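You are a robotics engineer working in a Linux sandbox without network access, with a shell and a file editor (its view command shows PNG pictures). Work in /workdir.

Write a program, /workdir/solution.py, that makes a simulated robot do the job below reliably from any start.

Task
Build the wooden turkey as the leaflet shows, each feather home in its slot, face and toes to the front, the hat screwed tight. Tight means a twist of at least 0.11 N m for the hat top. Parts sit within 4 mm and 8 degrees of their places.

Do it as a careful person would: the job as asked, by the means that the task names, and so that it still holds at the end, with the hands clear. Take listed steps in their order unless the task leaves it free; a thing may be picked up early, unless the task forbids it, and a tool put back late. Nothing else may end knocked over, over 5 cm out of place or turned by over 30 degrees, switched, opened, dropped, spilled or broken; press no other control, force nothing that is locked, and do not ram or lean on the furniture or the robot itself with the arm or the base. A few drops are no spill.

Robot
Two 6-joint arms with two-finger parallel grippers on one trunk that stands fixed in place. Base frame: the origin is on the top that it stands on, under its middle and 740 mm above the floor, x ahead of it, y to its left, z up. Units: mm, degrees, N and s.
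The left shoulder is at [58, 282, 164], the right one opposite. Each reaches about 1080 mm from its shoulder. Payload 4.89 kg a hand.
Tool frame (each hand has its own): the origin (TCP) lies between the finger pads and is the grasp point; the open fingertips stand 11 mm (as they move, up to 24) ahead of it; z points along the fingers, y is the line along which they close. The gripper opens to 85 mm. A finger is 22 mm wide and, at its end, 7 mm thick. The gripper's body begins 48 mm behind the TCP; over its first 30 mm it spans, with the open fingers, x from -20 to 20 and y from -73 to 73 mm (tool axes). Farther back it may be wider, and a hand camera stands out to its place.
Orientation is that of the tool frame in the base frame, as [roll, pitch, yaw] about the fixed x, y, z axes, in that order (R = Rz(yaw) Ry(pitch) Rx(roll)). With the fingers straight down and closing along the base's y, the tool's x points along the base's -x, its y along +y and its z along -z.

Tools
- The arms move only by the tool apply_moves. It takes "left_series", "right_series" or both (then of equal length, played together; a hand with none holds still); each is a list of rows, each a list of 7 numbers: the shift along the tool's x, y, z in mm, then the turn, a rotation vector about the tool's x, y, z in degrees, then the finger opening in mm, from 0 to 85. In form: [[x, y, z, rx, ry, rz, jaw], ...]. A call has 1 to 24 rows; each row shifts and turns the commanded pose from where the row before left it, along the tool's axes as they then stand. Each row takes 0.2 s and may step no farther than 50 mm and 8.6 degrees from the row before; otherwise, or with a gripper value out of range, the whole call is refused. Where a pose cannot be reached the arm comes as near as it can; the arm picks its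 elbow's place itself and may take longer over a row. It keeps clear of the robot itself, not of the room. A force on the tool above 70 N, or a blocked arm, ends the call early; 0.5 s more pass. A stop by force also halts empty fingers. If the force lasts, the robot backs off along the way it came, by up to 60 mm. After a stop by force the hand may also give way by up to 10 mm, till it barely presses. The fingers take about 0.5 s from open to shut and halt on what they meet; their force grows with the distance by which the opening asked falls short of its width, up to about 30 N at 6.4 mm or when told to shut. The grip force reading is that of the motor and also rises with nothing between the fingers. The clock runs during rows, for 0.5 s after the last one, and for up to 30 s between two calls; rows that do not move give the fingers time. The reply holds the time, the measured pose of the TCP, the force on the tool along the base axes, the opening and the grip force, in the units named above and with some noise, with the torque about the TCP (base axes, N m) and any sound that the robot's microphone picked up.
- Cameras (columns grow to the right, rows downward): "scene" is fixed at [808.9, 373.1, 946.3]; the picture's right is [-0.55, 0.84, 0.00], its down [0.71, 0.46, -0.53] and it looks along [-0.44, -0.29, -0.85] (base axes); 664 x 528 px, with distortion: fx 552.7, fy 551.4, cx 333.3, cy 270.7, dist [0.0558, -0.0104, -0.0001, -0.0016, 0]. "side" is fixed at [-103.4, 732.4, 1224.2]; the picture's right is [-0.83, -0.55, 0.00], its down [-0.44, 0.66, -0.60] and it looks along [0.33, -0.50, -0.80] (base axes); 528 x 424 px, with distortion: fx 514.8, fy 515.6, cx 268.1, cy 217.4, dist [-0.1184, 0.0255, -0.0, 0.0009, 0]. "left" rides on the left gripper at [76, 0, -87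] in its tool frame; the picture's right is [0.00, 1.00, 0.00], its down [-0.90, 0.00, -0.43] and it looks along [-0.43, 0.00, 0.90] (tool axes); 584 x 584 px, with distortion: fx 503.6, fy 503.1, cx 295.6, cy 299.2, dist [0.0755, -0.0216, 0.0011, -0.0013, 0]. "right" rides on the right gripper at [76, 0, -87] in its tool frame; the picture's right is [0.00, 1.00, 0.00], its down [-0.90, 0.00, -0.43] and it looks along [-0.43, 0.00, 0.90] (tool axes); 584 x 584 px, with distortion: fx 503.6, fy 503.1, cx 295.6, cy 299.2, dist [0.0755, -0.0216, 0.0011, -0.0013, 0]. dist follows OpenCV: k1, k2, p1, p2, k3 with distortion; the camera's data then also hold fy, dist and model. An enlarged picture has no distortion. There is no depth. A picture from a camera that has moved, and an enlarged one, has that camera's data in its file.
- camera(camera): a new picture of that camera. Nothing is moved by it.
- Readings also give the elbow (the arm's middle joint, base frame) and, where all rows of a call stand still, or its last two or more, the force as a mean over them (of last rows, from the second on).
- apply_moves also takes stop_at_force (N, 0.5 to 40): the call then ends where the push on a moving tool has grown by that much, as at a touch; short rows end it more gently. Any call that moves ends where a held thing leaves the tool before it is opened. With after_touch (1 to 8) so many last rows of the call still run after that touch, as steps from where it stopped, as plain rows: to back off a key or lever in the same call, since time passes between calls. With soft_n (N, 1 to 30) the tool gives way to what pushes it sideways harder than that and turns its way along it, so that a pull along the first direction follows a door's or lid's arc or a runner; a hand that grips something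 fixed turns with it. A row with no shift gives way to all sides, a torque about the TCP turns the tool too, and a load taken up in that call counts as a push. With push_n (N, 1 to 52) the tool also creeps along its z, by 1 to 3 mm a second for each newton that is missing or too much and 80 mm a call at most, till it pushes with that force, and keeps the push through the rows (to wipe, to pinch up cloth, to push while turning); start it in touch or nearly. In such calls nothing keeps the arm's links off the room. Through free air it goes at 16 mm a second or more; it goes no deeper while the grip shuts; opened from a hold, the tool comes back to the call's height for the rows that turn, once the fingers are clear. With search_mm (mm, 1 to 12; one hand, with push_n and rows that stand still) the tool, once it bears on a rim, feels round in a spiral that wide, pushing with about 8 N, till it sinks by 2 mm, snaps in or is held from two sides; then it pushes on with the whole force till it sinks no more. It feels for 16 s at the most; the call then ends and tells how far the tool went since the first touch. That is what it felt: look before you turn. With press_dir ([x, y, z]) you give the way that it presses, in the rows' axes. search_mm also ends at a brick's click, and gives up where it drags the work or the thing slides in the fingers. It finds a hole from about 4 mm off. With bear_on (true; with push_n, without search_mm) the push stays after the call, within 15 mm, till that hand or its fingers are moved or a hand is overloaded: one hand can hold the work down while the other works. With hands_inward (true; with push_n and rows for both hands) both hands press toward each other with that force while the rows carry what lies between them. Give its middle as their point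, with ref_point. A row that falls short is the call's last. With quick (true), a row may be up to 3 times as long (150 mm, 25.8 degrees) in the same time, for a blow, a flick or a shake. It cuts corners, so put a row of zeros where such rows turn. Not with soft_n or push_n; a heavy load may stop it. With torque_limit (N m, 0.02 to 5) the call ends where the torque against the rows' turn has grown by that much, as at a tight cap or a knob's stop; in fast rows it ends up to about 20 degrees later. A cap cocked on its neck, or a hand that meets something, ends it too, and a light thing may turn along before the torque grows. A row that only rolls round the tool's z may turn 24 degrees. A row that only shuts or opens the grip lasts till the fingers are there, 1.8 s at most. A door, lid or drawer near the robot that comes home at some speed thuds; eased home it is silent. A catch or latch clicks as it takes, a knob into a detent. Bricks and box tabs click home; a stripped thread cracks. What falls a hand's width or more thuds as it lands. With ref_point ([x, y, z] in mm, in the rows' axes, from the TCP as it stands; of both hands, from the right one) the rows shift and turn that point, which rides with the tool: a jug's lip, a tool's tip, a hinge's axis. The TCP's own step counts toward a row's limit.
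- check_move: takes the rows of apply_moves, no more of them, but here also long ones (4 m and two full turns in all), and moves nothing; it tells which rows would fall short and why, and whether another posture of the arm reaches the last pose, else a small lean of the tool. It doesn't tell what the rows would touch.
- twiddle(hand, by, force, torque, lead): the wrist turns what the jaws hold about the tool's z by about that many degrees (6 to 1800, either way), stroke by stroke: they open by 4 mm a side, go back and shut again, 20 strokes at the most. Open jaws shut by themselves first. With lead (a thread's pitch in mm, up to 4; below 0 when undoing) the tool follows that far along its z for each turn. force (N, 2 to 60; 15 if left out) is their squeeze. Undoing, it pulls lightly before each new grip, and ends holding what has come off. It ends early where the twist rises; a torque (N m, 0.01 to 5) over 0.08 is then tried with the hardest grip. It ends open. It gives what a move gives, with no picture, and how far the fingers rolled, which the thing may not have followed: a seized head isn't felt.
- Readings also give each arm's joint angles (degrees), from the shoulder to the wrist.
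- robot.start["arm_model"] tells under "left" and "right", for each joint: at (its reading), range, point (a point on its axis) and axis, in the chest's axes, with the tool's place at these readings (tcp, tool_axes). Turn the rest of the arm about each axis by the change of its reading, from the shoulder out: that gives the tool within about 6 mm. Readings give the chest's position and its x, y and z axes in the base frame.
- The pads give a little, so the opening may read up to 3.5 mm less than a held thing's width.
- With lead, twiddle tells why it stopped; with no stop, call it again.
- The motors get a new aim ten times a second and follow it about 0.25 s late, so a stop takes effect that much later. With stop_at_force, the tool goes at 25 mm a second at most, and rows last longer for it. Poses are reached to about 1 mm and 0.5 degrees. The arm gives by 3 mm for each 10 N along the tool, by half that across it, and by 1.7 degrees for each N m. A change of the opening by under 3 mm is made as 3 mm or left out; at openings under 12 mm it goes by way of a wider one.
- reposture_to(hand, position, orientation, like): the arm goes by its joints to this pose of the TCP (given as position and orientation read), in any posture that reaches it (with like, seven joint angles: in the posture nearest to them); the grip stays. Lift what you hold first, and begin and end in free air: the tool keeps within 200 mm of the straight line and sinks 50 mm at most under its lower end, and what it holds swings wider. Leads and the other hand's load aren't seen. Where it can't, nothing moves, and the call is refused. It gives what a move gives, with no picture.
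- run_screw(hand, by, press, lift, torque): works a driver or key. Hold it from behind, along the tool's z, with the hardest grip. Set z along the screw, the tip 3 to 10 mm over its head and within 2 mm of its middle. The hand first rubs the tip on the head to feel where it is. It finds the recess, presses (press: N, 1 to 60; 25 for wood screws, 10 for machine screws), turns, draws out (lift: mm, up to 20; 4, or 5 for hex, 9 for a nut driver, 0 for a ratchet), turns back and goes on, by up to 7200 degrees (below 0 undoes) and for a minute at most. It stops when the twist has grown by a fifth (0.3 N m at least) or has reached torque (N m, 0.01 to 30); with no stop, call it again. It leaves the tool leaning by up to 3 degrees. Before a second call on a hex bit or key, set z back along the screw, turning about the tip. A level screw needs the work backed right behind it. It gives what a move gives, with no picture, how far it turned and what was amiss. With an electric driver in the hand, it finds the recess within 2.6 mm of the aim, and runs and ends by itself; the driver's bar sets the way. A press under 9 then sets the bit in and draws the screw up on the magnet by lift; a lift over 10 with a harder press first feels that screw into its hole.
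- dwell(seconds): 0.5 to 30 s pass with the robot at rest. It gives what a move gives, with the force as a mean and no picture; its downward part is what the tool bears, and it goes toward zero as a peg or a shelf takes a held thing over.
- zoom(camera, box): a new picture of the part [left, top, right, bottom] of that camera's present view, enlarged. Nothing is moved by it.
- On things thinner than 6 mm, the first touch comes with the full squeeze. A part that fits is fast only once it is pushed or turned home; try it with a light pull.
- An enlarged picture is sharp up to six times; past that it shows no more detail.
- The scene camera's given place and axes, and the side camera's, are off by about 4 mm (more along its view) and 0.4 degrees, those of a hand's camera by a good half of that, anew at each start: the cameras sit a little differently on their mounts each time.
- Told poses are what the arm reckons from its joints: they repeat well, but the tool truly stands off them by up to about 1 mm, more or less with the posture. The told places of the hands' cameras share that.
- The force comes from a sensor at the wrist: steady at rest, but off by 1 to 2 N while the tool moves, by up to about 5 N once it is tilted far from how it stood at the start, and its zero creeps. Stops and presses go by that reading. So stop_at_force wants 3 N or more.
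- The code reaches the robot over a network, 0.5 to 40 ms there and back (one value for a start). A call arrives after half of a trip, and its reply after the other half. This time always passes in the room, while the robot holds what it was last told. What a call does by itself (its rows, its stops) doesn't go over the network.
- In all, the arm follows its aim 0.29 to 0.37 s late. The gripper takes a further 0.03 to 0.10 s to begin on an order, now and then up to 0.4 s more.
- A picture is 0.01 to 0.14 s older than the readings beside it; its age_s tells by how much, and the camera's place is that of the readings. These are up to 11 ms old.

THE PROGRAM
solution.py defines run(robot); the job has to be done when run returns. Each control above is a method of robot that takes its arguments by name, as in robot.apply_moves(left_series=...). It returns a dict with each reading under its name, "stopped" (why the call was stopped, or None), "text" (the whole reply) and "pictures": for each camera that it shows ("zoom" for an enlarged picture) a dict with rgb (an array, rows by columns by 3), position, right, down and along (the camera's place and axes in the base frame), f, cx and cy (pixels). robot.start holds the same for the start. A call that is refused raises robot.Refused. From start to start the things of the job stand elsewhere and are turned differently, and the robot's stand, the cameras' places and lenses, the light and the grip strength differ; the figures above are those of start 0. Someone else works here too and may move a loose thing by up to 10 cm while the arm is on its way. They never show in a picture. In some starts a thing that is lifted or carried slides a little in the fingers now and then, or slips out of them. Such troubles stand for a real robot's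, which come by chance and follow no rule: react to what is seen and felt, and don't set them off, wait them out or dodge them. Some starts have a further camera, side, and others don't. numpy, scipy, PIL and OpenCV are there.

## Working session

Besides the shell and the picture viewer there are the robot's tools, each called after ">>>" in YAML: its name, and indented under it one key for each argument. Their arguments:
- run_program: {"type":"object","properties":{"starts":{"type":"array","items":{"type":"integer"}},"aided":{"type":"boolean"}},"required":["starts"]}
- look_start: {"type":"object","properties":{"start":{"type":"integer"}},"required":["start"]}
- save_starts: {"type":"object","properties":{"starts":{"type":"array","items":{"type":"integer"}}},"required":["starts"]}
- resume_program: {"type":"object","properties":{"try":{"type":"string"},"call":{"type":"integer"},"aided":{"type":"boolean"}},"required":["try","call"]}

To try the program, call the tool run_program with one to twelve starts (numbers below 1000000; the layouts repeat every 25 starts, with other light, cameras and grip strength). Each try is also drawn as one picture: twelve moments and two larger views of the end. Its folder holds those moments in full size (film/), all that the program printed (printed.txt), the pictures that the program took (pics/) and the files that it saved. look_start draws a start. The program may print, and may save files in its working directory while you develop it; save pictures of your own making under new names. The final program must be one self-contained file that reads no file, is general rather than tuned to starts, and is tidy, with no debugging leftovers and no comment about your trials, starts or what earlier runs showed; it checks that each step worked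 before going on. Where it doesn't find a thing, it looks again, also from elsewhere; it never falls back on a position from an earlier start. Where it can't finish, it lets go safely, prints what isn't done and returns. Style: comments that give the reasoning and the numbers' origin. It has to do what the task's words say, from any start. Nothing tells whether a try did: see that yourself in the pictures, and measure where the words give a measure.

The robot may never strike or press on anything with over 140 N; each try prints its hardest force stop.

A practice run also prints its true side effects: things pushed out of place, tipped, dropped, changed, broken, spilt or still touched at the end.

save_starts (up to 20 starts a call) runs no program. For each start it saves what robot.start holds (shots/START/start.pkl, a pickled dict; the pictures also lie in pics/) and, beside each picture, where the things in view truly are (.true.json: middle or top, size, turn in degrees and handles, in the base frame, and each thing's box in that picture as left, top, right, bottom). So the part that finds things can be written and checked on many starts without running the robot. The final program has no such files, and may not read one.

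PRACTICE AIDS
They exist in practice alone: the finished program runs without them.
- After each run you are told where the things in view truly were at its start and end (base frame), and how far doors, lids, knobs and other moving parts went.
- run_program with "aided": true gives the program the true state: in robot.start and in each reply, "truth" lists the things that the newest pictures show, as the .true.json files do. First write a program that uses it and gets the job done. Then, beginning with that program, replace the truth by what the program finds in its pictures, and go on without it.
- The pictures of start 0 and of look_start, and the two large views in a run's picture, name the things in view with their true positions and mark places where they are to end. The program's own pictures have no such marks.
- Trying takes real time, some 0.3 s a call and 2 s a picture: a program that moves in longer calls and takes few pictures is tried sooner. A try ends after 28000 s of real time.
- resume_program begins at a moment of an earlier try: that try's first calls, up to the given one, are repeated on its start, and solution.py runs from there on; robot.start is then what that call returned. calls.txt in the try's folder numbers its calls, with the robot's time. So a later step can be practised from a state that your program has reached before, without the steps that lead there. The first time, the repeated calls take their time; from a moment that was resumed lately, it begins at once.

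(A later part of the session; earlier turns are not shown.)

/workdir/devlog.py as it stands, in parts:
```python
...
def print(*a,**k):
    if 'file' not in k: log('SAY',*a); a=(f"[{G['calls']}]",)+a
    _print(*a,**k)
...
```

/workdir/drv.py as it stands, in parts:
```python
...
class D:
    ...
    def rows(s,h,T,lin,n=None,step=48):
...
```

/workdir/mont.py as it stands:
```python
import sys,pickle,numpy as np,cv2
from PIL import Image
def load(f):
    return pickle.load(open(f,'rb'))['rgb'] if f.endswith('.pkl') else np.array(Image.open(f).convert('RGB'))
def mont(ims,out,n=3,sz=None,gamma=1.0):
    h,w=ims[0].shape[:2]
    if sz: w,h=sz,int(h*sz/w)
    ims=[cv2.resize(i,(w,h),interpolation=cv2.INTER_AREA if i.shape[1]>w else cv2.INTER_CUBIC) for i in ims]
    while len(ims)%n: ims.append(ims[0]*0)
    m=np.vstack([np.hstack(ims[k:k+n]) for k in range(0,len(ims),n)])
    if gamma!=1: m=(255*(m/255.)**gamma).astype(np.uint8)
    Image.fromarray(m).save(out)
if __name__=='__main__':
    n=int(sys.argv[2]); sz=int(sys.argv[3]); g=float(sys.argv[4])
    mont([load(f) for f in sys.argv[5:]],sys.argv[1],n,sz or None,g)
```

>>> run_program:
  starts: [49,51,53,54,55,58,61,63,66,70]

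```text
start 49: the program ran to its end; ended at 965 s after 527 calls; force stops 0; side effects: none; picture: runs/065_start49/film.png
truly, at the start (base frame, mm): turkey stand middle [307.0, 103.0, 81.0], turned -91.0 degrees; red feather middle [355.0, 281.0, 75.0], turned -111.0 degrees; orange feather middle [414.0, 438.0, 75.0], turned -111.0 degrees; yellow feather middle [444.0, 337.0, 75.0], turned -111.0 degrees; green feather middle [375.0, 334.0, 75.0], turned -111.0 degrees; yellow feather middle [425.0, 285.0, 75.0], turned -111.0 degrees; orange feather middle [394.0, 386.0, 75.0], turned -111.0 degrees; red feather middle [464.0, 390.0, 75.0], turned -111.0 degrees; purple feather middle [410.0, -225.0, 51.0], turned -102.0 degrees; cream feather middle [352.0, -188.0, 51.0], turned -102.0 degrees; blue feather middle [420.0, -178.0, 51.0], turned -102.0 degrees; blue feather middle [363.0, -141.0, 51.0], turned -102.0 degrees; cream feather middle [399.0, -272.0, 51.0], turned -102.0 degrees; purple feather middle [342.0, -235.0, 51.0], turned -102.0 degrees; orange feet middle [505.0, 136.0, 5.0], turned -55.0 degrees; turkey body middle [244.0, -257.0, 28.0], turned 177.0 degrees
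truly, at the end (base frame, mm): turkey stand middle [305.0, 102.0, 81.0], turned -90.0 degrees; red feather middle [368.0, 197.0, 87.0], turned -90.0 degrees; orange feather middle [369.0, 33.0, 113.0], turned 90.0 degrees; yellow feather middle [369.0, 65.0, 129.0], turned -90.0 degrees; green feather middle [368.0, 102.0, 136.0], turned -90.0 degrees; yellow feather middle [368.0, 139.0, 129.0], turned -90.0 degrees; orange feather middle [369.0, 171.0, 113.0], turned -90.0 degrees; red feather middle [367.0, 8.0, 87.0], turned 90.0 degrees; purple feather middle [332.0, 37.0, 84.0], turned -90.0 degrees; cream feather middle [332.0, 145.0, 102.0], turned -90.0 degrees; blue feather middle [332.0, 87.0, 111.0], turned -90.0 degrees; blue feather middle [332.0, 118.0, 111.0], turned -90.0 degrees; cream feather middle [332.0, 60.0, 102.0], turned -90.0 degrees; purple feather middle [332.0, 168.0, 84.0], turned -90.0 degrees; orange feet middle [249.0, 103.0, 25.0], turned -91.0 degrees; turkey body middle [262.0, 103.0, 58.0], turned -180.0 degrees
Trying again: the long green feather did not go in.
Trying again: the short purple feather did not go in.
Trying again: the right arm did not get through: stopped in row 5 (right hand): the held thing left the tool; the commanded pose is now the measured one.
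Trying again: the right arm did not get through: stopped in row 5 (right hand): the held thing left the tool; the commanded pose is now the measured one.
The turkey is built and its hat is tight.

start 51: the program ran to its end; ended at 925 s after 545 calls; force stops 0; side effects: none; picture: runs/065_start51/film.png
truly, at the start (base frame, mm): turkey stand middle [505.0, 82.0, 81.0], turned -170.0 degrees; red feather middle [331.0, 230.0, 75.0], turned -87.0 degrees; orange feather middle [322.0, 398.0, 75.0], turned -87.0 degrees; yellow feather middle [391.0, 318.0, 75.0], turned -87.0 degrees; green feather middle [328.0, 286.0, 75.0], turned -87.0 degrees; yellow feather middle [394.0, 262.0, 75.0], turned -87.0 degrees; orange feather middle [325.0, 342.0, 75.0], turned -87.0 degrees; red feather middle [388.0, 374.0, 75.0], turned -87.0 degrees; purple feather middle [391.0, -187.0, 51.0], turned -106.0 degrees; cream feather middle [336.0, -147.0, 51.0], turned -106.0 degrees; blue feather middle [404.0, -141.0, 51.0], turned -106.0 degrees; blue feather middle [349.0, -101.0, 51.0], turned -106.0 degrees; cream feather middle [378.0, -234.0, 51.0], turned -106.0 degrees; purple feather middle [323.0, -193.0, 51.0], turned -106.0 degrees; orange feet middle [226.0, -10.0, 5.0], turned -148.0 degrees; turkey body middle [128.0, -128.0, 28.0], turned -113.0 degrees
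truly, at the end (base frame, mm): turkey stand middle [443.0, 69.0, 81.0], turned -135.0 degrees; red feather middle [422.0, -43.0, 87.0], turned -135.0 degrees; orange feather middle [439.0, -25.0, 113.0], turned -135.0 degrees; yellow feather middle [462.0, -2.0, 129.0], turned -135.0 degrees; green feather middle [488.0, 24.0, 136.0], turned -135.0 degrees; yellow feather middle [514.0, 51.0, 129.0], turned -135.0 degrees; orange feather middle [536.0, 74.0, 113.0], turned -135.0 degrees; red feather middle [554.0, 91.0, 87.0], turned -135.0 degrees; purple feather middle [509.0, 96.0, 84.0], turned 45.0 degrees; cream feather middle [492.0, 80.0, 102.0], turned 45.0 degrees; blue feather middle [473.0, 61.0, 111.0], turned -135.0 degrees; blue feather middle [452.0, 38.0, 111.0], turned -135.0 degrees; cream feather middle [432.0, 19.0, 102.0], turned -135.0 degrees; purple feather middle [416.0, 3.0, 84.0], turned -135.0 degrees; orange feet middle [403.0, 108.0, 25.0], turned -133.0 degrees; turkey body middle [413.0, 99.0, 58.0], turned -41.0 degrees
Trying again: the long red feather did not go in.
Trying again: the long red feather did not go in.
Trying again: the long red feather did not go in.
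Trying again: the short cream feather did not go in.
Trying again: the body has been moved.
Trying again: the brim did not go in.
The turkey is built and its hat is tight.

start 53: the program ran to its end; ended at 942 s after 501 calls; force stops 0; side effects: none; picture: runs/065_start53/film.png
truly, at the start (base frame, mm): turkey stand middle [190.0, 20.0, 81.0], turned -90.0 degrees; red feather middle [275.0, 169.0, 75.0], turned -88.0 degrees; orange feather middle [271.0, 337.0, 75.0], turned -88.0 degrees; yellow feather middle [337.0, 255.0, 75.0], turned -88.0 degrees; green feather middle [274.0, 225.0, 75.0], turned -88.0 degrees; yellow feather middle [338.0, 199.0, 75.0], turned -88.0 degrees; orange feather middle [272.0, 281.0, 75.0], turned -88.0 degrees; red feather middle [336.0, 311.0, 75.0], turned -88.0 degrees; purple feather middle [328.0, -201.0, 51.0], turned -89.0 degrees; cream feather middle [264.0, -178.0, 51.0], turned -89.0 degrees; blue feather middle [327.0, -153.0, 51.0], turned -89.0 degrees; blue feather middle [263.0, -130.0, 51.0], turned -89.0 degrees; cream feather middle [329.0, -249.0, 51.0], turned -89.0 degrees; purple feather middle [265.0, -226.0, 51.0], turned -89.0 degrees; orange feet middle [-5.0, 137.0, 5.0], turned -5.0 degrees; turkey body middle [194.0, -263.0, 28.0], turned 171.0 degrees
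truly, at the end (base frame, mm): turkey stand middle [159.0, 18.0, 81.0], turned -89.0 degrees; red feather middle [224.0, -76.0, 87.0], turned 91.0 degrees; orange feather middle [223.0, -51.0, 113.0], turned 91.0 degrees; yellow feather middle [223.0, -19.0, 129.0], turned -89.0 degrees; green feather middle [222.0, 18.0, 136.0], turned -89.0 degrees; yellow feather middle [222.0, 56.0, 129.0], turned -89.0 degrees; orange feather middle [221.0, 88.0, 113.0], turned -89.0 degrees; red feather middle [221.0, 113.0, 87.0], turned -89.0 degrees; purple feather middle [185.0, 84.0, 84.0], turned -89.0 degrees; cream feather middle [186.0, 61.0, 102.0], turned -89.0 degrees; blue feather middle [186.0, 33.0, 111.0], turned -89.0 degrees; blue feather middle [186.0, 3.0, 111.0], turned -89.0 degrees; cream feather middle [187.0, -25.0, 102.0], turned -89.0 degrees; purple feather middle [187.0, -48.0, 84.0], turned -89.0 degrees; orange feet middle [103.0, 17.0, 25.0], turned -89.0 degrees; turkey body middle [116.0, 17.0, 58.0], turned -180.0 degrees
The turkey is built and its hat is tight.

start 54: the program ran to its end; ended at 1213 s after 673 calls; force stops 0; side effects: none; picture: runs/065_start54/film.png
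truly, at the start (base frame, mm): turkey stand middle [225.0, -118.0, 81.0], turned -170.0 degrees; red feather middle [248.0, 60.0, 75.0], turned -104.0 degrees; orange feather middle [288.0, 223.0, 75.0], turned -104.0 degrees; yellow feather middle [330.0, 126.0, 75.0], turned -104.0 degrees; green feather middle [261.0, 114.0, 75.0], turned -104.0 degrees; yellow feather middle [316.0, 72.0, 75.0], turned -104.0 degrees; orange feather middle [275.0, 169.0, 75.0], turned -104.0 degrees; red feather middle [343.0, 180.0, 75.0], turned -104.0 degrees; purple feather middle [311.0, -344.0, 51.0], turned -83.0 degrees; cream feather middle [244.0, -328.0, 51.0], turned -83.0 degrees; blue feather middle [305.0, -296.0, 51.0], turned -83.0 degrees; blue feather middle [239.0, -280.0, 51.0], turned -83.0 degrees; cream feather middle [317.0, -391.0, 51.0], turned -83.0 degrees; purple feather middle [250.0, -375.0, 51.0], turned -83.0 degrees; orange feet middle [482.0, -28.0, 5.0], turned -105.0 degrees; turkey body middle [386.0, -536.0, 28.0], turned 106.0 degrees
truly, at the end (base frame, mm): turkey stand middle [223.0, -105.0, 81.0], turned -170.0 degrees; red feather middle [327.0, -150.0, 87.0], turned -170.0 degrees; orange feather middle [166.0, -179.0, 113.0], turned -170.0 degrees; yellow feather middle [197.0, -172.0, 129.0], turned -170.0 degrees; green feather middle [234.0, -166.0, 136.0], turned -170.0 degrees; yellow feather middle [271.0, -160.0, 129.0], turned -170.0 degrees; orange feather middle [302.0, -154.0, 113.0], turned -170.0 degrees; red feather middle [141.0, -183.0, 87.0], turned -170.0 degrees; purple feather middle [293.0, -120.0, 84.0], turned 10.0 degrees; cream feather middle [270.0, -124.0, 102.0], turned 10.0 degrees; blue feather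 middle [213.0, -134.0, 111.0], turned -170.0 degrees; blue feather middle [243.0, -128.0, 111.0], turned 10.0 degrees; cream feather middle [186.0, -139.0, 102.0], turned -170.0 degrees; purple feather middle [163.0, -143.0, 84.0], turned 10.0 degrees; orange feet middle [213.0, -49.0, 25.0], turned -169.0 degrees; turkey body middle [215.0, -63.0, 58.0], turned -170.0 degrees
Trying again: the head is not where it was.
The turkey is built and its hat is tight.

start 55: the program ran to its end; ended at 943 s after 524 calls; force stops 0; side effects: none; picture: runs/065_start55/film.png
truly, at the start (base frame, mm): turkey stand middle [168.0, 63.0, 81.0], turned -92.0 degrees; red feather middle [261.0, 248.0, 75.0], turned -104.0 degrees; orange feather middle [302.0, 411.0, 75.0], turned -104.0 degrees; yellow feather middle [344.0, 314.0, 75.0], turned -104.0 degrees; green feather middle [275.0, 302.0, 75.0], turned -104.0 degrees; yellow feather middle [330.0, 259.0, 75.0], turned -104.0 degrees; orange feather middle [288.0, 356.0, 75.0], turned -104.0 degrees; red feather middle [357.0, 368.0, 75.0], turned -104.0 degrees; purple feather middle [370.0, -241.0, 51.0], turned -93.0 degrees; cream feather middle [307.0, -214.0, 51.0], turned -93.0 degrees; blue feather middle [373.0, -193.0, 51.0], turned -93.0 degrees; blue feather middle [310.0, -166.0, 51.0], turned -93.0 degrees; cream feather middle [368.0, -289.0, 51.0], turned -93.0 degrees; purple feather middle [305.0, -262.0, 51.0], turned -93.0 degrees; orange feet middle [101.0, -156.0, 5.0], turned 35.0 degrees; turkey body middle [233.0, -108.0, 28.0], turned -101.0 degrees
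truly, at the end (base frame, mm): turkey stand middle [195.0, 108.0, 81.0], turned -116.0 degrees; red feather middle [210.0, -4.0, 87.0], turned -116.0 degrees; orange feather middle [222.0, 18.0, 113.0], turned 64.0 degrees; yellow feather middle [236.0, 47.0, 129.0], turned -116.0 degrees; green feather middle [252.0, 81.0, 136.0], turned -116.0 degrees; yellow feather middle [268.0, 114.0, 129.0], turned -116.0 degrees; orange feather middle [283.0, 143.0, 113.0], turned -116.0 degrees; red feather middle [293.0, 166.0, 87.0], turned -116.0 degrees; purple feather middle [248.0, 156.0, 84.0], turned 64.0 degrees; cream feather middle [238.0, 135.0, 102.0], turned -116.0 degrees; blue feather middle [213.0, 83.0, 111.0], turned -116.0 degrees; blue feather middle [226.0, 110.0, 111.0], turned -116.0 degrees; cream feather middle [201.0, 58.0, 102.0], turned -116.0 degrees; purple feather middle [191.0, 37.0, 84.0], turned -116.0 degrees; orange feet middle [144.0, 133.0, 25.0], turned -116.0 degrees; turkey body middle [157.0, 127.0, 58.0], turned -116.0 degrees
Trying again: the short purple feather did not go in.
Trying again: the short purple feather did not go in.
Trying again: the hat has been moved.
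Trying again: there is no room to put in the hat as it is held.
The turkey is built and its hat is tight.

start 58: the program ran to its end; ended at 816 s after 457 calls; force stops 0; side effects: none; picture: runs/065_start58/film.png
truly, at the start (base frame, mm): turkey stand middle [231.0, -34.0, 81.0], turned -171.0 degrees; red feather middle [333.0, 168.0, 75.0], turned -115.0 degrees; orange feather middle [404.0, 320.0, 75.0], turned -115.0 degrees; yellow feather middle [426.0, 217.0, 75.0], turned -115.0 degrees; green feather middle [357.0, 219.0, 75.0], turned -115.0 degrees; yellow feather middle [403.0, 166.0, 75.0], turned -115.0 degrees; orange feather middle [380.0, 269.0, 75.0], turned -115.0 degrees; red feather middle [450.0, 268.0, 75.0], turned -115.0 degrees; purple feather middle [342.0, -306.0, 51.0], turned -62.0 degrees; cream feather middle [274.0, -315.0, 51.0], turned -62.0 degrees; blue feather middle [319.0, -263.0, 51.0], turned -62.0 degrees; blue feather middle [251.0, -272.0, 51.0], turned -62.0 degrees; cream feather middle [364.0, -348.0, 51.0], turned -62.0 degrees; purple feather middle [297.0, -357.0, 51.0], turned -62.0 degrees; orange feet middle [156.0, -214.0, 5.0], turned 171.0 degrees; turkey body middle [429.0, -102.0, 28.0], turned 170.0 degrees
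truly, at the end (base frame, mm): turkey stand middle [231.0, -33.0, 81.0], turned -169.0 degrees; red feather middle [150.0, -113.0, 87.0], turned 11.0 degrees; orange feather middle [175.0, -109.0, 113.0], turned 11.0 degrees; yellow feather middle [206.0, -102.0, 129.0], turned -169.0 degrees; green feather middle [243.0, -95.0, 136.0], turned -169.0 degrees; yellow feather middle [280.0, -88.0, 129.0], turned -169.0 degrees; orange feather middle [311.0, -82.0, 113.0], turned -169.0 degrees; red feather middle [336.0, -77.0, 87.0], turned -169.0 degrees; purple feather middle [301.0, -47.0, 84.0], turned 11.0 degrees; cream feather middle [278.0, -51.0, 102.0], turned 11.0 degrees; blue feather middle [251.0, -57.0, 111.0], turned 11.0 degrees; blue feather middle [221.0, -62.0, 111.0], turned 11.0 degrees; cream feather middle [194.0, -68.0, 102.0], turned 11.0 degrees; purple feather middle [172.0, -72.0, 84.0], turned 11.0 degrees; orange feet middle [221.0, 23.0, 25.0], turned -169.0 degrees; turkey body middle [223.0, 9.0, 58.0], turned -174.0 degrees
The turkey is built and its hat is tight.

start 61: the program ran to its end; ended at 856 s after 498 calls; force stops 0; side effects: none; picture: runs/065_start61/film.png
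truly, at the start (base frame, mm): turkey stand middle [301.0, 118.0, 81.0], turned -90.0 degrees; red feather middle [345.0, 275.0, 75.0], turned -89.0 degrees; orange feather middle [343.0, 443.0, 75.0], turned -89.0 degrees; yellow feather middle [408.0, 359.0, 75.0], turned -89.0 degrees; green feather middle [344.0, 331.0, 75.0], turned -89.0 degrees; yellow feather middle [408.0, 303.0, 75.0], turned -89.0 degrees; orange feather middle [343.0, 387.0, 75.0], turned -89.0 degrees; red feather middle [407.0, 415.0, 75.0], turned -89.0 degrees; purple feather middle [397.0, -105.0, 51.0], turned -90.0 degrees; cream feather middle [333.0, -81.0, 51.0], turned -90.0 degrees; blue feather middle [397.0, -57.0, 51.0], turned -90.0 degrees; blue feather middle [332.0, -33.0, 51.0], turned -90.0 degrees; cream feather middle [397.0, -153.0, 51.0], turned -90.0 degrees; purple feather middle [333.0, -129.0, 51.0], turned -90.0 degrees; orange feet middle [178.0, -52.0, 5.0], turned -118.0 degrees; turkey body middle [524.0, 118.0, 28.0], turned 25.0 degrees
truly, at the end (base frame, mm): turkey stand middle [292.0, 119.0, 81.0], turned -91.0 degrees; red feather middle [357.0, 212.0, 87.0], turned 89.0 degrees; orange feather middle [353.0, 49.0, 113.0], turned -91.0 degrees; yellow feather middle [354.0, 81.0, 129.0], turned -91.0 degrees; green feather middle [355.0, 118.0, 136.0], turned -91.0 degrees; yellow feather middle [356.0, 155.0, 129.0], turned -91.0 degrees; orange feather middle [356.0, 187.0, 113.0], turned -91.0 degrees; red feather middle [352.0, 23.0, 87.0], turned -91.0 degrees; purple feather middle [320.0, 184.0, 84.0], turned -91.0 degrees; cream feather middle [320.0, 161.0, 102.0], turned -91.0 degrees; blue feather middle [319.0, 134.0, 111.0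], turned 89.0 degrees; blue feather middle [319.0, 103.0, 111.0], turned -91.0 degrees; cream feather middle [318.0, 76.0, 102.0], turned -91.0 degrees; purple feather middle [317.0, 53.0, 84.0], turned -91.0 degrees; orange feet middle [235.0, 120.0, 25.0], turned -91.0 degrees; turkey body middle [249.0, 120.0, 58.0], turned -1.0 degrees
Trying again: the long red feather did not go in.
Trying again: the short blue feather did not go in.
The turkey is built and its hat is tight.

start 63: the program ran to its end; ended at 1181 s after 563 calls; force stops 0; side effects: none; picture: runs/065_start63/film.png
truly, at the start (base frame, mm): turkey stand middle [217.0, 101.0, 81.0], turned -3.0 degrees; red feather middle [345.0, 255.0, 75.0], turned -86.0 degrees; orange feather middle [334.0, 423.0, 75.0], turned -86.0 degrees; yellow feather middle [403.0, 343.0, 75.0], turned -86.0 degrees; green feather middle [341.0, 311.0, 75.0], turned -86.0 degrees; yellow feather middle [407.0, 287.0, 75.0], turned -86.0 degrees; orange feather middle [338.0, 367.0, 75.0], turned -86.0 degrees; red feather middle [400.0, 399.0, 75.0], turned -86.0 degrees; purple feather middle [399.0, -151.0, 51.0], turned -74.0 degrees; cream feather middle [331.0, -145.0, 51.0], turned -74.0 degrees; blue feather middle [386.0, -105.0, 51.0], turned -74.0 degrees; blue feather middle [318.0, -99.0, 51.0], turned -74.0 degrees; cream feather middle [413.0, -197.0, 51.0], turned -74.0 degrees; purple feather middle [344.0, -192.0, 51.0], turned -74.0 degrees; orange feet middle [210.0, -76.0, 5.0], turned 44.0 degrees; turkey body middle [241.0, -342.0, 28.0], turned -16.0 degrees
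truly, at the end (base frame, mm): turkey stand middle [218.0, 102.0, 81.0], turned -3.0 degrees; red feather middle [127.0, 170.0, 87.0], turned 177.0 degrees; orange feather middle [291.0, 159.0, 113.0], turned 177.0 degrees; yellow feather middle [259.0, 162.0, 129.0], turned 177.0 degrees; green feather middle [221.0, 164.0, 136.0], turned -3.0 degrees; yellow feather middle [184.0, 167.0, 129.0], turned -3.0 degrees; orange feather middle [152.0, 167.0, 113.0], turned -3.0 degrees; red feather middle [316.0, 159.0, 87.0], turned 177.0 degrees; purple feather middle [154.0, 133.0, 84.0], turned 177.0 degrees; cream feather middle [177.0, 131.0, 102.0], turned -3.0 degrees; blue feather middle [204.0, 130.0, 111.0], turned -3.0 degrees; blue feather middle [235.0, 128.0, 111.0], turned -3.0 degrees; cream feather middle [262.0, 126.0, 102.0], turned -3.0 degrees; purple feather middle [285.0, 125.0, 84.0], turned -3.0 degrees; orange feet middle [215.0, 45.0, 25.0], turned -3.0 degrees; turkey body middle [215.0, 59.0, 58.0], turned -3.0 degrees
Trying again: the long red feather did not go in.
Trying again: the long orange feather did not go in.
Trying again: the right arm did not get through: stopped in row 5 (right hand): the held thing left the tool; the commanded pose is now the measured one.
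The turkey is built and its hat is tight.

start 66: the program ran to its end; ended at 839 s after 459 calls; force stops 0; side effects: none; picture: runs/065_start66/film.png
truly, at the start (base frame, mm): turkey stand middle [240.0, 44.0, 81.0], turned -99.0 degrees; red feather middle [324.0, 266.0, 75.0], turned -99.0 degrees; orange feather middle [350.0, 432.0, 75.0], turned -99.0 degrees; yellow feather middle [400.0, 339.0, 75.0], turned -99.0 degrees; green feather middle [332.0, 321.0, 75.0], turned -99.0 degrees; yellow feather middle [391.0, 284.0, 75.0], turned -99.0 degrees; orange feather middle [341.0, 377.0, 75.0], turned -99.0 degrees; red feather middle [409.0, 394.0, 75.0], turned -99.0 degrees; purple feather middle [484.0, -100.0, 51.0], turned -89.0 degrees; cream feather middle [420.0, -78.0, 51.0], turned -89.0 degrees; blue feather middle [483.0, -52.0, 51.0], turned -89.0 degrees; blue feather middle [418.0, -30.0, 51.0], turned -89.0 degrees; cream feather middle [485.0, -148.0, 51.0], turned -89.0 degrees; purple feather middle [421.0, -126.0, 51.0], turned -89.0 degrees; orange feet middle [421.0, 78.0, 5.0], turned 139.0 degrees; turkey body middle [436.0, -302.0, 28.0], turned -101.0 degrees
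truly, at the end (base frame, mm): turkey stand middle [239.0, 45.0, 81.0], turned -100.0 degrees; red feather middle [317.0, 128.0, 87.0], turned -100.0 degrees; orange feather middle [290.0, -34.0, 113.0], turned 80.0 degrees; yellow feather middle [295.0, -2.0, 129.0], turned -100.0 degrees; green feather middle [301.0, 34.0, 136.0], turned -100.0 degrees; yellow feather middle [308.0, 71.0, 129.0], turned -100.0 degrees; orange feather middle [314.0, 102.0, 113.0], turned -100.0 degrees; red feather middle [285.0, -59.0, 87.0], turned 80.0 degrees; purple feather middle [276.0, 105.0, 84.0], turned -100.0 degrees; cream feather middle [273.0, 82.0, 102.0], turned -100.0 degrees; blue feather middle [263.0, 25.0, 111.0], turned -100.0 degrees; blue feather middle [268.0, 56.0, 111.0], turned -100.0 degrees; cream feather middle [258.0, -2.0, 102.0], turned -100.0 degrees; purple feather middle [254.0, -24.0, 84.0], turned -100.0 degrees; orange feet middle [183.0, 54.0, 25.0], turned -99.0 degrees; turkey body middle [197.0, 52.0, 58.0], turned -10.0 degrees
The turkey is built and its hat is tight.

start 70: the program ran to its end; ended at 830 s after 463 calls; force stops 0; side effects: none; picture: runs/065_start70/film.png
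truly, at the start (base frame, mm): turkey stand middle [252.0, 55.0, 81.0], turned 114.0 degrees; red feather middle [279.0, 274.0, 75.0], turned -104.0 degrees; orange feather middle [319.0, 438.0, 75.0], turned -104.0 degrees; yellow feather middle [361.0, 341.0, 75.0], turned -104.0 degrees; green feather middle [292.0, 329.0, 75.0], turned -104.0 degrees; yellow feather middle [347.0, 286.0, 75.0], turned -104.0 degrees; orange feather middle [305.0, 383.0, 75.0], turned -104.0 degrees; red feather middle [374.0, 395.0, 75.0], turned -104.0 degrees; purple feather middle [317.0, -197.0, 51.0], turned -70.0 degrees; cream feather middle [249.0, -197.0, 51.0], turned -70.0 degrees; blue feather middle [300.0, -152.0, 51.0], turned -70.0 degrees; blue feather middle [232.0, -152.0, 51.0], turned -70.0 degrees; cream feather middle [334.0, -242.0, 51.0], turned -70.0 degrees; purple feather middle [265.0, -242.0, 51.0], turned -70.0 degrees; orange feet middle [422.0, -297.0, 5.0], turned 80.0 degrees; turkey body middle [495.0, 81.0, 28.0], turned -136.0 degrees
truly, at the end (base frame, mm): turkey stand middle [252.0, 55.0, 81.0], turned 114.0 degrees; red feather middle [232.0, -57.0, 87.0], turned 114.0 degrees; orange feather middle [165.0, 93.0, 113.0], turned -66.0 degrees; yellow feather middle [179.0, 64.0, 129.0], turned 114.0 degrees; green feather middle [194.0, 30.0, 136.0], turned 114.0 degrees; yellow feather middle [208.0, -5.0, 129.0], turned 114.0 degrees; orange feather middle [221.0, -34.0, 113.0], turned 114.0 degrees; red feather middle [156.0, 116.0, 87.0], turned -66.0 degrees; purple feather middle [253.0, -16.0, 84.0], turned -66.0 degrees; cream feather middle [244.0, 5.0, 102.0], turned -66.0 degrees; blue feather middle [233.0, 30.0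, 111.0], turned -66.0 degrees; blue feather middle [221.0, 58.0, 111.0], turned -66.0 degrees; cream feather middle [210.0, 83.0, 102.0], turned -66.0 degrees; purple feather middle [200.0, 105.0, 84.0], turned -66.0 degrees; orange feet middle [303.0, 78.0, 25.0], turned 113.0 degrees; turkey body middle [291.0, 73.0, 58.0], turned -156.0 degrees
The turkey is built and its hat is tight.
```

```bash
cd /workdir && cat ends.py && python3 ends.py 65 && ls runs/065_start49 runs/065_start49/film
```

```text
import sys,glob,cv2,numpy as np
from mont import *
ims=[]
for r in sys.argv[1:]:
    for d in sorted(glob.glob(f'/workdir/runs/{int(r):03d}_*')):
        f=sorted(glob.glob(d+'/pics/*_zoom.png'),key=lambda f:int(f.split('/')[-1].split('_')[0]))[-1]
        im=load(f); h,w=im.shape[:2]; im=np.ascontiguousarray(im[h//7:h-h//7,w//7:w-w//7]); im=cv2.resize(im,(500,500),interpolation=cv2.INTER_CUBIC); cv2.putText(im,d.split('/')[-1],(4,22),0,0.7,(255,0,0),2); ims.append(im)
mont(ims,'v/a.png',4 if len(ims)>6 else 3,450 if len(ims)>6 else 500,0.8)
runs/065_start49:
calls.txt
film
film.png
pics
printed.txt
solution.py

runs/065_start49/film:
00_0s.png
01_24s.png
02_91s.png
03_119s.png
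04_151s.png
05_213s.png
06_269s.png
07_375s.png
08_491s.png
09_614s.png
10_896s.png
11_965s.png
```

View /workdir/v/a.png

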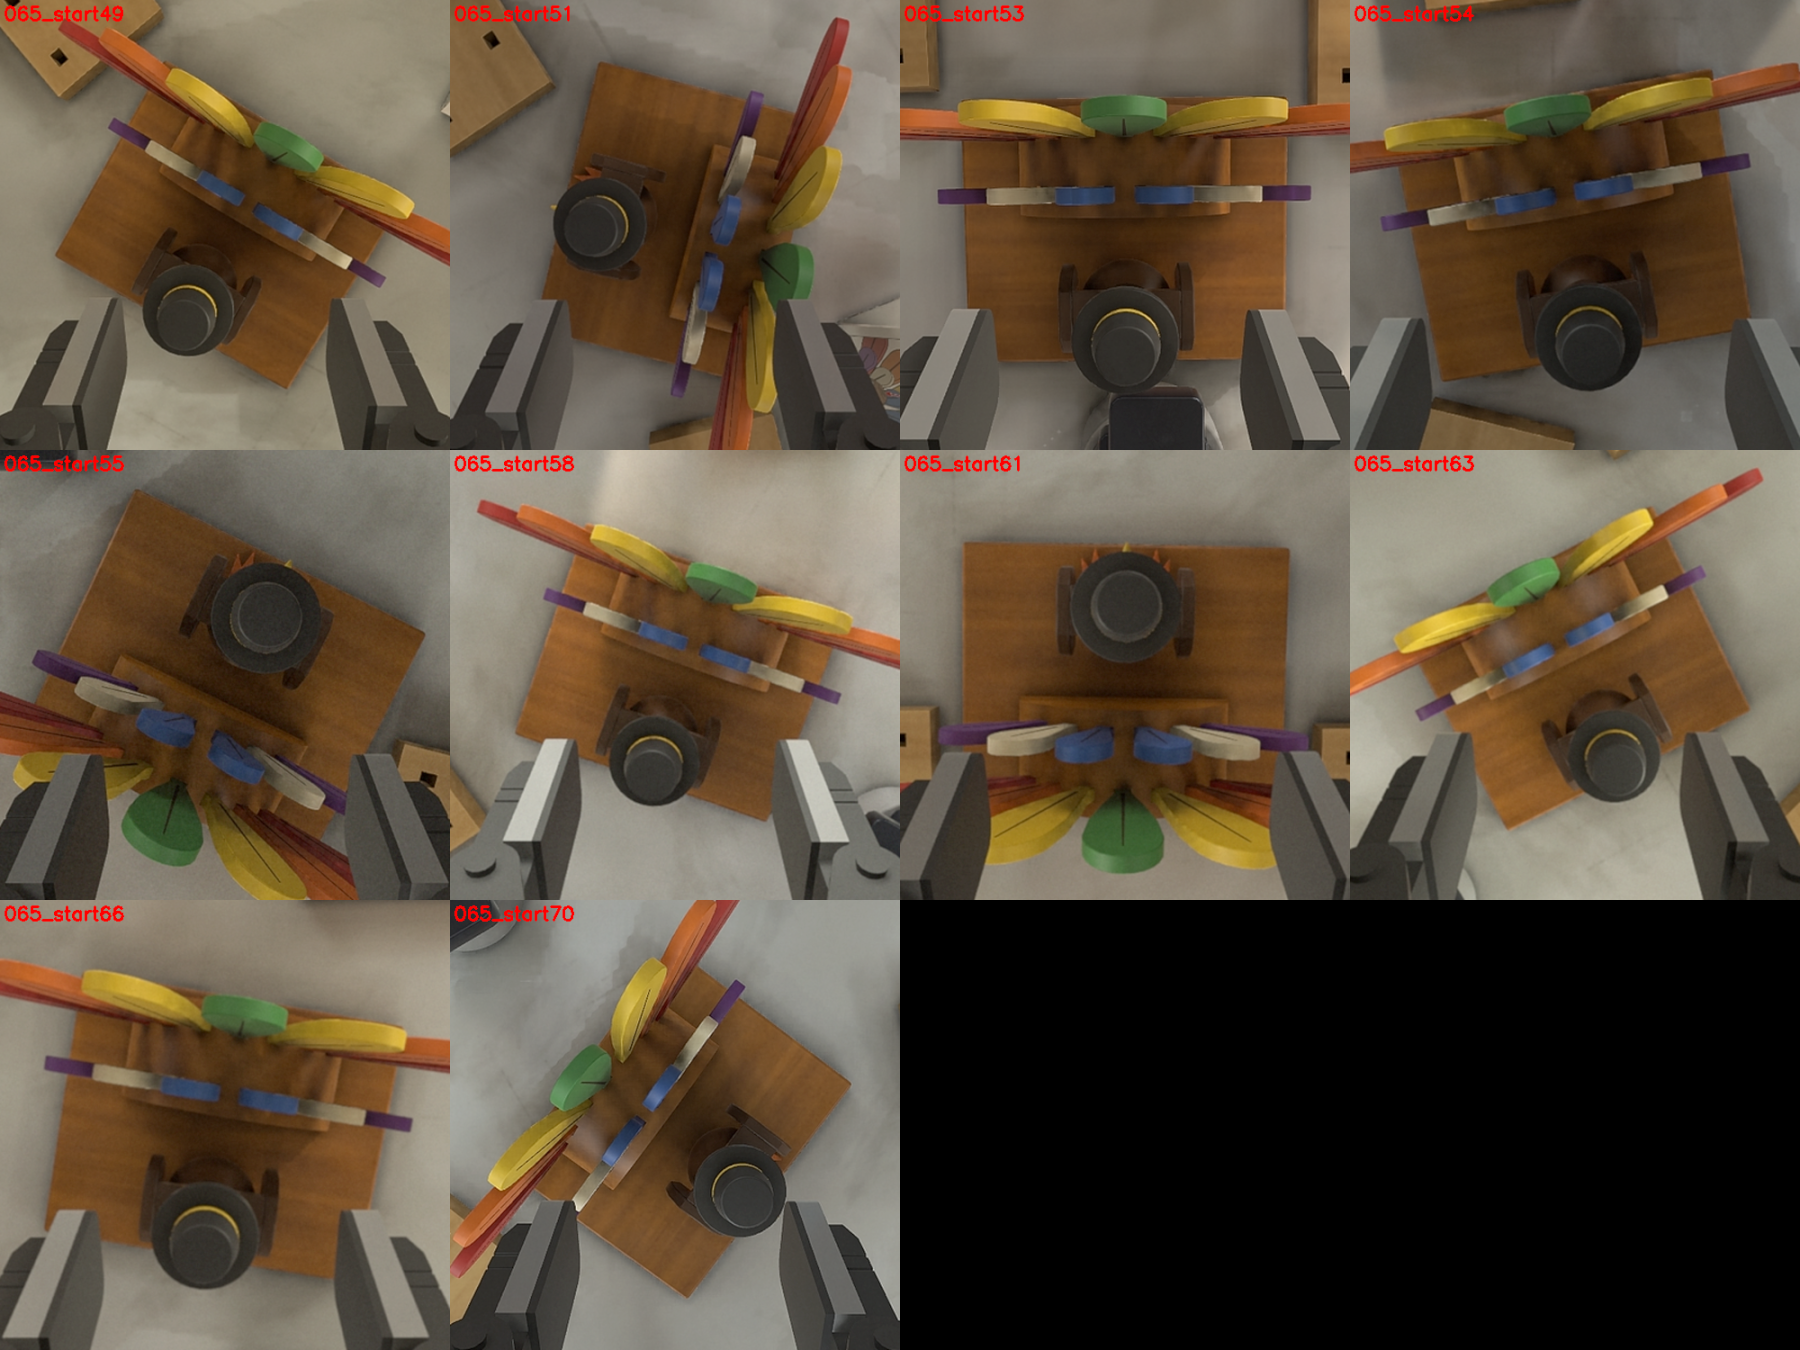

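View /workdir/runs/065_start49/film.png

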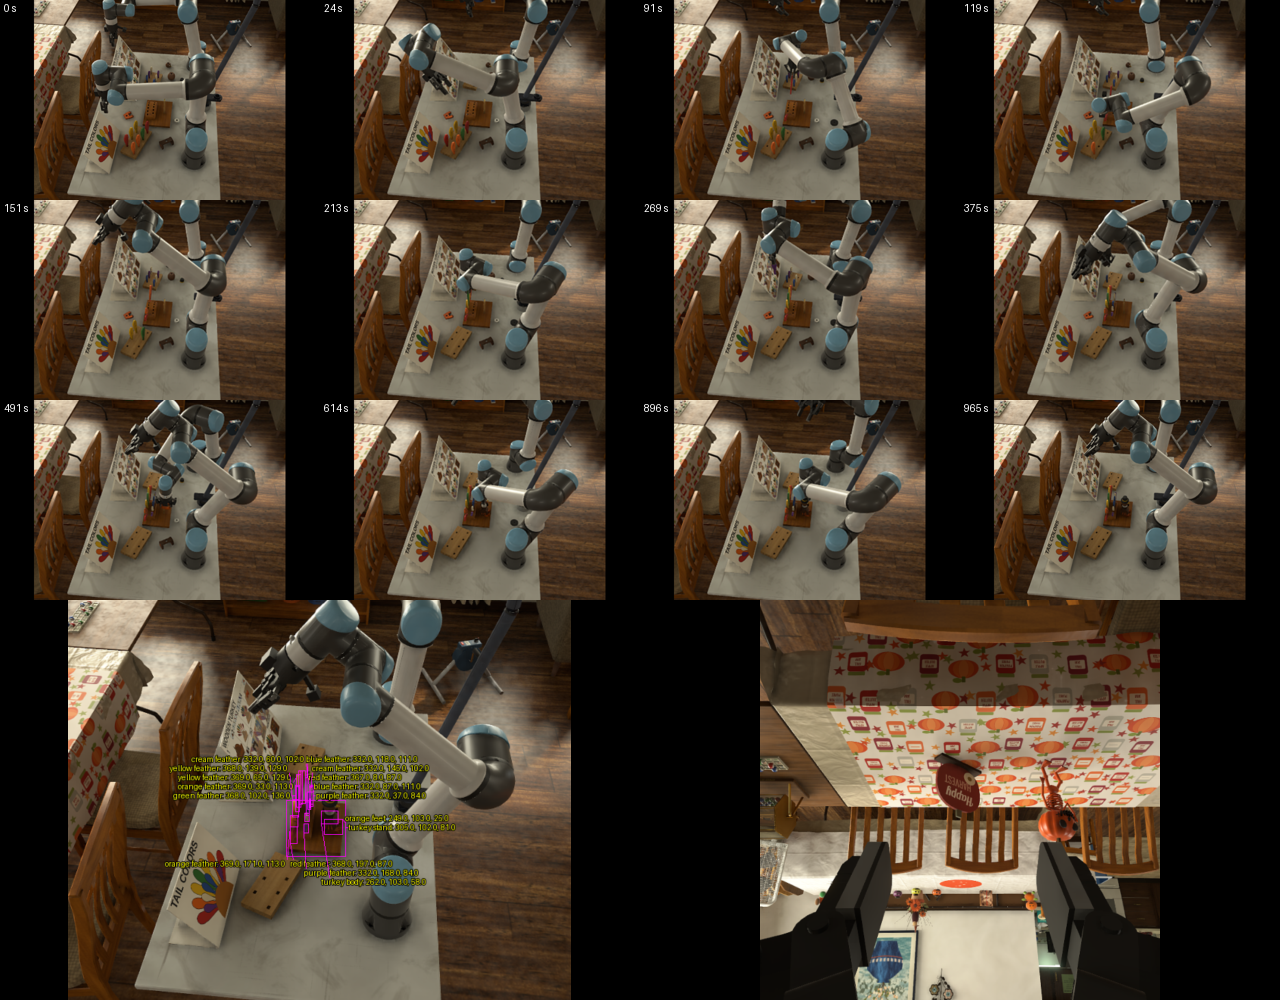

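```bash
cd /workdir && python3 -c "
from PIL import Image
import glob
for f in ['runs/065_start49/film.png','runs/065_start49/film/11_965s.png']: print(Image.open(f).size)
"; for s in 49 51 53 54 55 58 61 63 66 70; do echo "== $s"; tail -22 runs/065_start$s/calls.txt | cut -c1-200 | grep -i "twiddle\|torque" ; done; cat src/h_rig.py
```

```text
(1280, 1000)
(640, 400)
== 49
515 943.6 s twiddle
== 51
533 910.8 s twiddle
== 53
488 922.3 s twiddle
== 54
660 1192.8 s twiddle
== 55
512 925.4 s twiddle
== 58
445 801.2 s twiddle
== 61
483 832.7 s twiddle
== 63
550 1164.6 s twiddle
== 66
447 813.2 s twiddle
== 70
451 816.3 s twiddle


# ---------------------------------------------------------------- the robot

ROW_SHIFT, ROW_TURN = 46.0, 8.2  # a little under what one row may step
TOUCH = 5.0  # N; above the force reading's error in motion, and too little to shift the stand
PUSH = 8.0  # N; enough for the friction in a seat; the stand slides from about 11 N sideways
OPEN = 85


class Setback(Exception):
    """A step went wrong; the job may still be done by looking again and trying anew."""


class Arm:
    def __init__(self, hand, reply):
        self.hand = hand
        self.read(reply)
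        self.jaw = OPEN  # the commanded opening
        view = View.of(reply["pictures"][hand])
        self.mount = inv(self.pose) @ view.pose  # its camera in the tool frame, as told
        self.f, self.centre, self.size = view.f, view.centre, view.size.min()
        self.lens = np.eye(4)  # from the camera's told pose to its true one
        self.white = np.log(np.full(3, 170.0))  # the table's colour as that camera saw it last
        self.load = None  # the thing in the fingers
        self.grip = None  # how it was taken
        self.load_width = 0.0
        self.tries = 0  # how often it has tried to put in its load
        self.misses = []  # the poses at which it has failed to take hold since it last did
        self.unsure = False  # the load may not sit in the fingers as it was last measured
        self.trail = deque(maxlen=10)  # the last postures that it has come by
        self.way_out = None  # in a tight place: the direction out of it, and a pose that is clear

    def read(self, reply):
        self.pose = shift(*reply[f"{self.hand}_position"])
        self.pose[:3, :3] = Rotation.from_euler("xyz", reply[f"{self.hand}_orientation"], degrees=True).as_matrix()
        self.joints = np.delete(reply[f"{self.hand}_joint angles"], 2)
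        self.width = reply[f"{self.hand}_grip_width"]
        self.force = np.array(reply[f"{self.hand}_contact_force"])
        self.twist = -np.dot(reply[f"{self.hand}_torque"], self.pose[:3, 2])  # against a roll about z

    @property
    def balls(self):
        return robot_balls(self.hand, self.joints)[0][0]

    @property
    def opening(self):
        return int(np.clip(round(self.width), 0, OPEN))


def straight(a, b, row_shift=ROW_SHIFT, row_turn=ROW_TURN):
    """The poses of the rows on the straight way from a to b."""
    step = step_between(a, b)
    count = math.ceil(max(np.linalg.norm(step[:3]) / row_shift, np.linalg.norm(step[3:]) / row_turn, 1))
    return [a @ stepped(step * (row + 1) / count) for row in range(count)]


def by_joints(hand, a, b):
    """The poses of the rows that turn all joints evenly from posture a to posture b."""
    fine = forward(hand, np.linspace(a, b, 200))[1]
    moves = np.linalg.norm(np.diff(fine[:, :3, 3], axis=0), axis=1) / ROW_SHIFT
    turns = np.degrees(np.diff(fine[:, :3, :3], axis=0).reshape(-1, 9))
    done = np.r_[0, np.cumsum(np.maximum(moves, np.linalg.norm(turns, axis=1) / math.sqrt(2) / ROW_TURN) + 1e-6)]
    shares = np.interp(np.linspace(0, done[-1], math.ceil(done[-1]) + 1), done, np.linspace(0, 1, 200))
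    return list(forward(hand, a + np.outer(shares[1:], b - a))[1])


class Rig:
    """The robot's controls, in terms of poses and views."""

    def __init__(self, robot):
        self.robot = robot
        self.arms = {hand: Arm(hand, robot.start) for hand in HANDS}

    def call(self, control, **arguments):
        try:
            reply = getattr(self.robot, control)(**arguments)
        except self.robot.Refused as refusal:
            raise Setback(f"{control} was refused: {refusal}") from None
        if "left_position" in reply:
            for arm in self.arms.values():
                arm.read(reply)
        return reply

    def follow(self, arm, poses, **options):
        """Moves through the poses, one row each. Returns why it stopped early, or None.

        The rows are reckoned from the measured pose, so each call also makes up for the last one's error."""
        rows = [[*map(float, step_between(a, b)), float(arm.jaw)] for a, b in zip([arm.pose, *poses], poses)]
        for first in range(0, len(rows), 24):
            reply = self.call("apply_moves", **{f"{arm.hand}_series": rows[first:first + 24]}, **options)
            if reply["stopped"]:
                return reply["stopped"]
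        return None

    def move(self, arm, poses):
        """Moves through free air, and makes sure that the hand got there."""
        stopped = self.follow(arm, [*poses, poses[-1]])
        distance, angle = gap(poses[-1], arm.pose)
        if stopped or distance > 15 or angle > 5:
            raise Setback(f"the {arm.hand} arm did not get through: {stopped or 'it fell short'}")

    def glide(self, arm, pose, row_shift=20.0):
        self.move(arm, straight(arm.pose, pose, row_shift, 5.0))

    def feel(self, arm, pose, force=TOUCH, start=None):
        """Goes straight toward a pose, from start if given, till it touches. Returns how far short it ends."""
        poses = straight(arm.pose, pose, 5.0, 2.0) if start is None else [start, *straight(start, pose, 5.0, 2.0)]
        self.follow(arm, poses, stop_at_force=force)
        return gap(arm.pose, pose)[0]

    def press(self, arm, poses, out, **options):
        """Moves through the poses while it presses against the direction out."""
        self.follow(arm, poses, push_n=PUSH, press_dir=[float(value) for value in -out @ arm.pose[:3, :3]], **options)

    def set_jaw(self, arm, opening):
        arm.jaw = int(np.clip(opening, 0, OPEN))
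        self.follow(arm, [arm.pose])

    def twiddle(self, arm, by, torque, lead):
        self.call("twiddle", hand=arm.hand, by=by, torque=torque, lead=lead)
        arm.jaw = arm.opening

    def holds_twist(self, arm, torque):
        """Grips what is between the open fingers, and tells whether it bears that twist at rest."""
        opening = arm.jaw
        self.set_jaw(arm, 0)
        self.follow(arm, [arm.pose] * 2)
        before = arm.twist
        # A tight hat takes up about 0.1 N m for each degree.
        for _ in range(5):
            self.follow(arm, [arm.pose @ turn(z=1.0)] * 3)
            if arm.twist - before > torque:
                break
        holds = arm.twist - before > torque
        self.set_jaw(arm, opening)
        return holds

    def calibrate(self, arm, views):
        """Finds where the hand's camera truly sits from its views of the open pads, and corrects these views."""
        # In the mean of the views only the fingers stay sharp.
        still = [View(np.mean([view.rgb for view in views], 0), arm.f, arm.centre, arm.mount)]
        pads = pads_shape(OPEN)
        # The pads' long edges fit at any depth, so several are tried.
        fit = best_of(fit_pose(pads, slide_onto_edges(pads, shift(z=depth), still, (), 6, shift(), [0]), still,
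                               [3, 3, 3, 0.03, 0.03, 0.3], reach=1.5, finest=0.1, frame=arm.mount)
                      for depth in range(-12, 13, 2))
        arm.lens = inv(arm.mount) @ inv(fit.pose) @ arm.mount
        for view in views:
            view.pose = view.pose @ arm.lens

    def look(self, arm, points=None, masked=True):
        """A view from the hand: the whole picture, or an enlarged one that holds the points."""
        if points is None:
            view = View.of(self.call("camera", camera=arm.hand)["pictures"][arm.hand])
        else:
            local = apply(inv(arm.pose @ arm.mount @ arm.lens), points)
            pixels = arm.f * local[:, :2] / np.maximum(local[:, 2:], 20) + arm.centre
            # A sixth of the picture is as sharp as it gets.
            size = int(np.clip(np.ptp(pixels, axis=0).max() + 24, 98, arm.size))
            corner = np.clip((pixels.min(0) + pixels.max(0) - size) / 2, 0, arm.size - size).astype(int)
            box = [*map(int, corner), *map(int, corner + size)]
            view = View.of(self.call("zoom", camera=arm.hand, box=box)["pictures"]["zoom"])
        view.pose = view.pose @ arm.lens
        if masked:
            idle = self.arms[other(arm.hand)]
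            balls = [MAST, *PEDESTALS.values(), arm_balls(idle.hand, idle.joints)[0][0], hand_balls(idle.pose[None])[0],
                     arm_balls(arm.hand, arm.joints)[0][0, :WRIST_BALL + 5]]
            fingers = gripper_solids(arm.opening)[:FINGER_SOLIDS]
            view.note_robot(np.vstack(balls), [apply(arm.pose, solid) for solid in fingers])
        if points is None:
            view.note_white(arm.white)
            arm.white = view.white
        view.white = arm.white
        return view
```

```bash
cd /workdir && cat > lastz.py <<'E'
import sys,glob,cv2,numpy as np
r=int(sys.argv[1]); rows=[]
for s in sys.argv[2:]:
    d=f'/workdir/runs/{r:03d}_start{s}'
    fs=sorted(glob.glob(d+'/pics/*_zoom.png'),key=lambda f:int(f.split('/')[-1].split('_')[0]))[-12:-1]
    row=[]
    for f in fs[::1]:
        im=cv2.resize(cv2.imread(f),(180,180),interpolation=cv2.INTER_AREA)
        im=(255*(im/255.)**0.7).astype(np.uint8)
        cv2.putText(im,s+':'+f.split('/')[-1].split('_')[0],(3,14),0,0.5,(0,0,255),1); row.append(im)
    rows.append(np.hstack(row))
cv2.imwrite('v/a.png',np.vstack(rows))
E
python3 lastz.py 65 49 51 53 54 55 58 61 63 66 70
```

```text
(no output)
```

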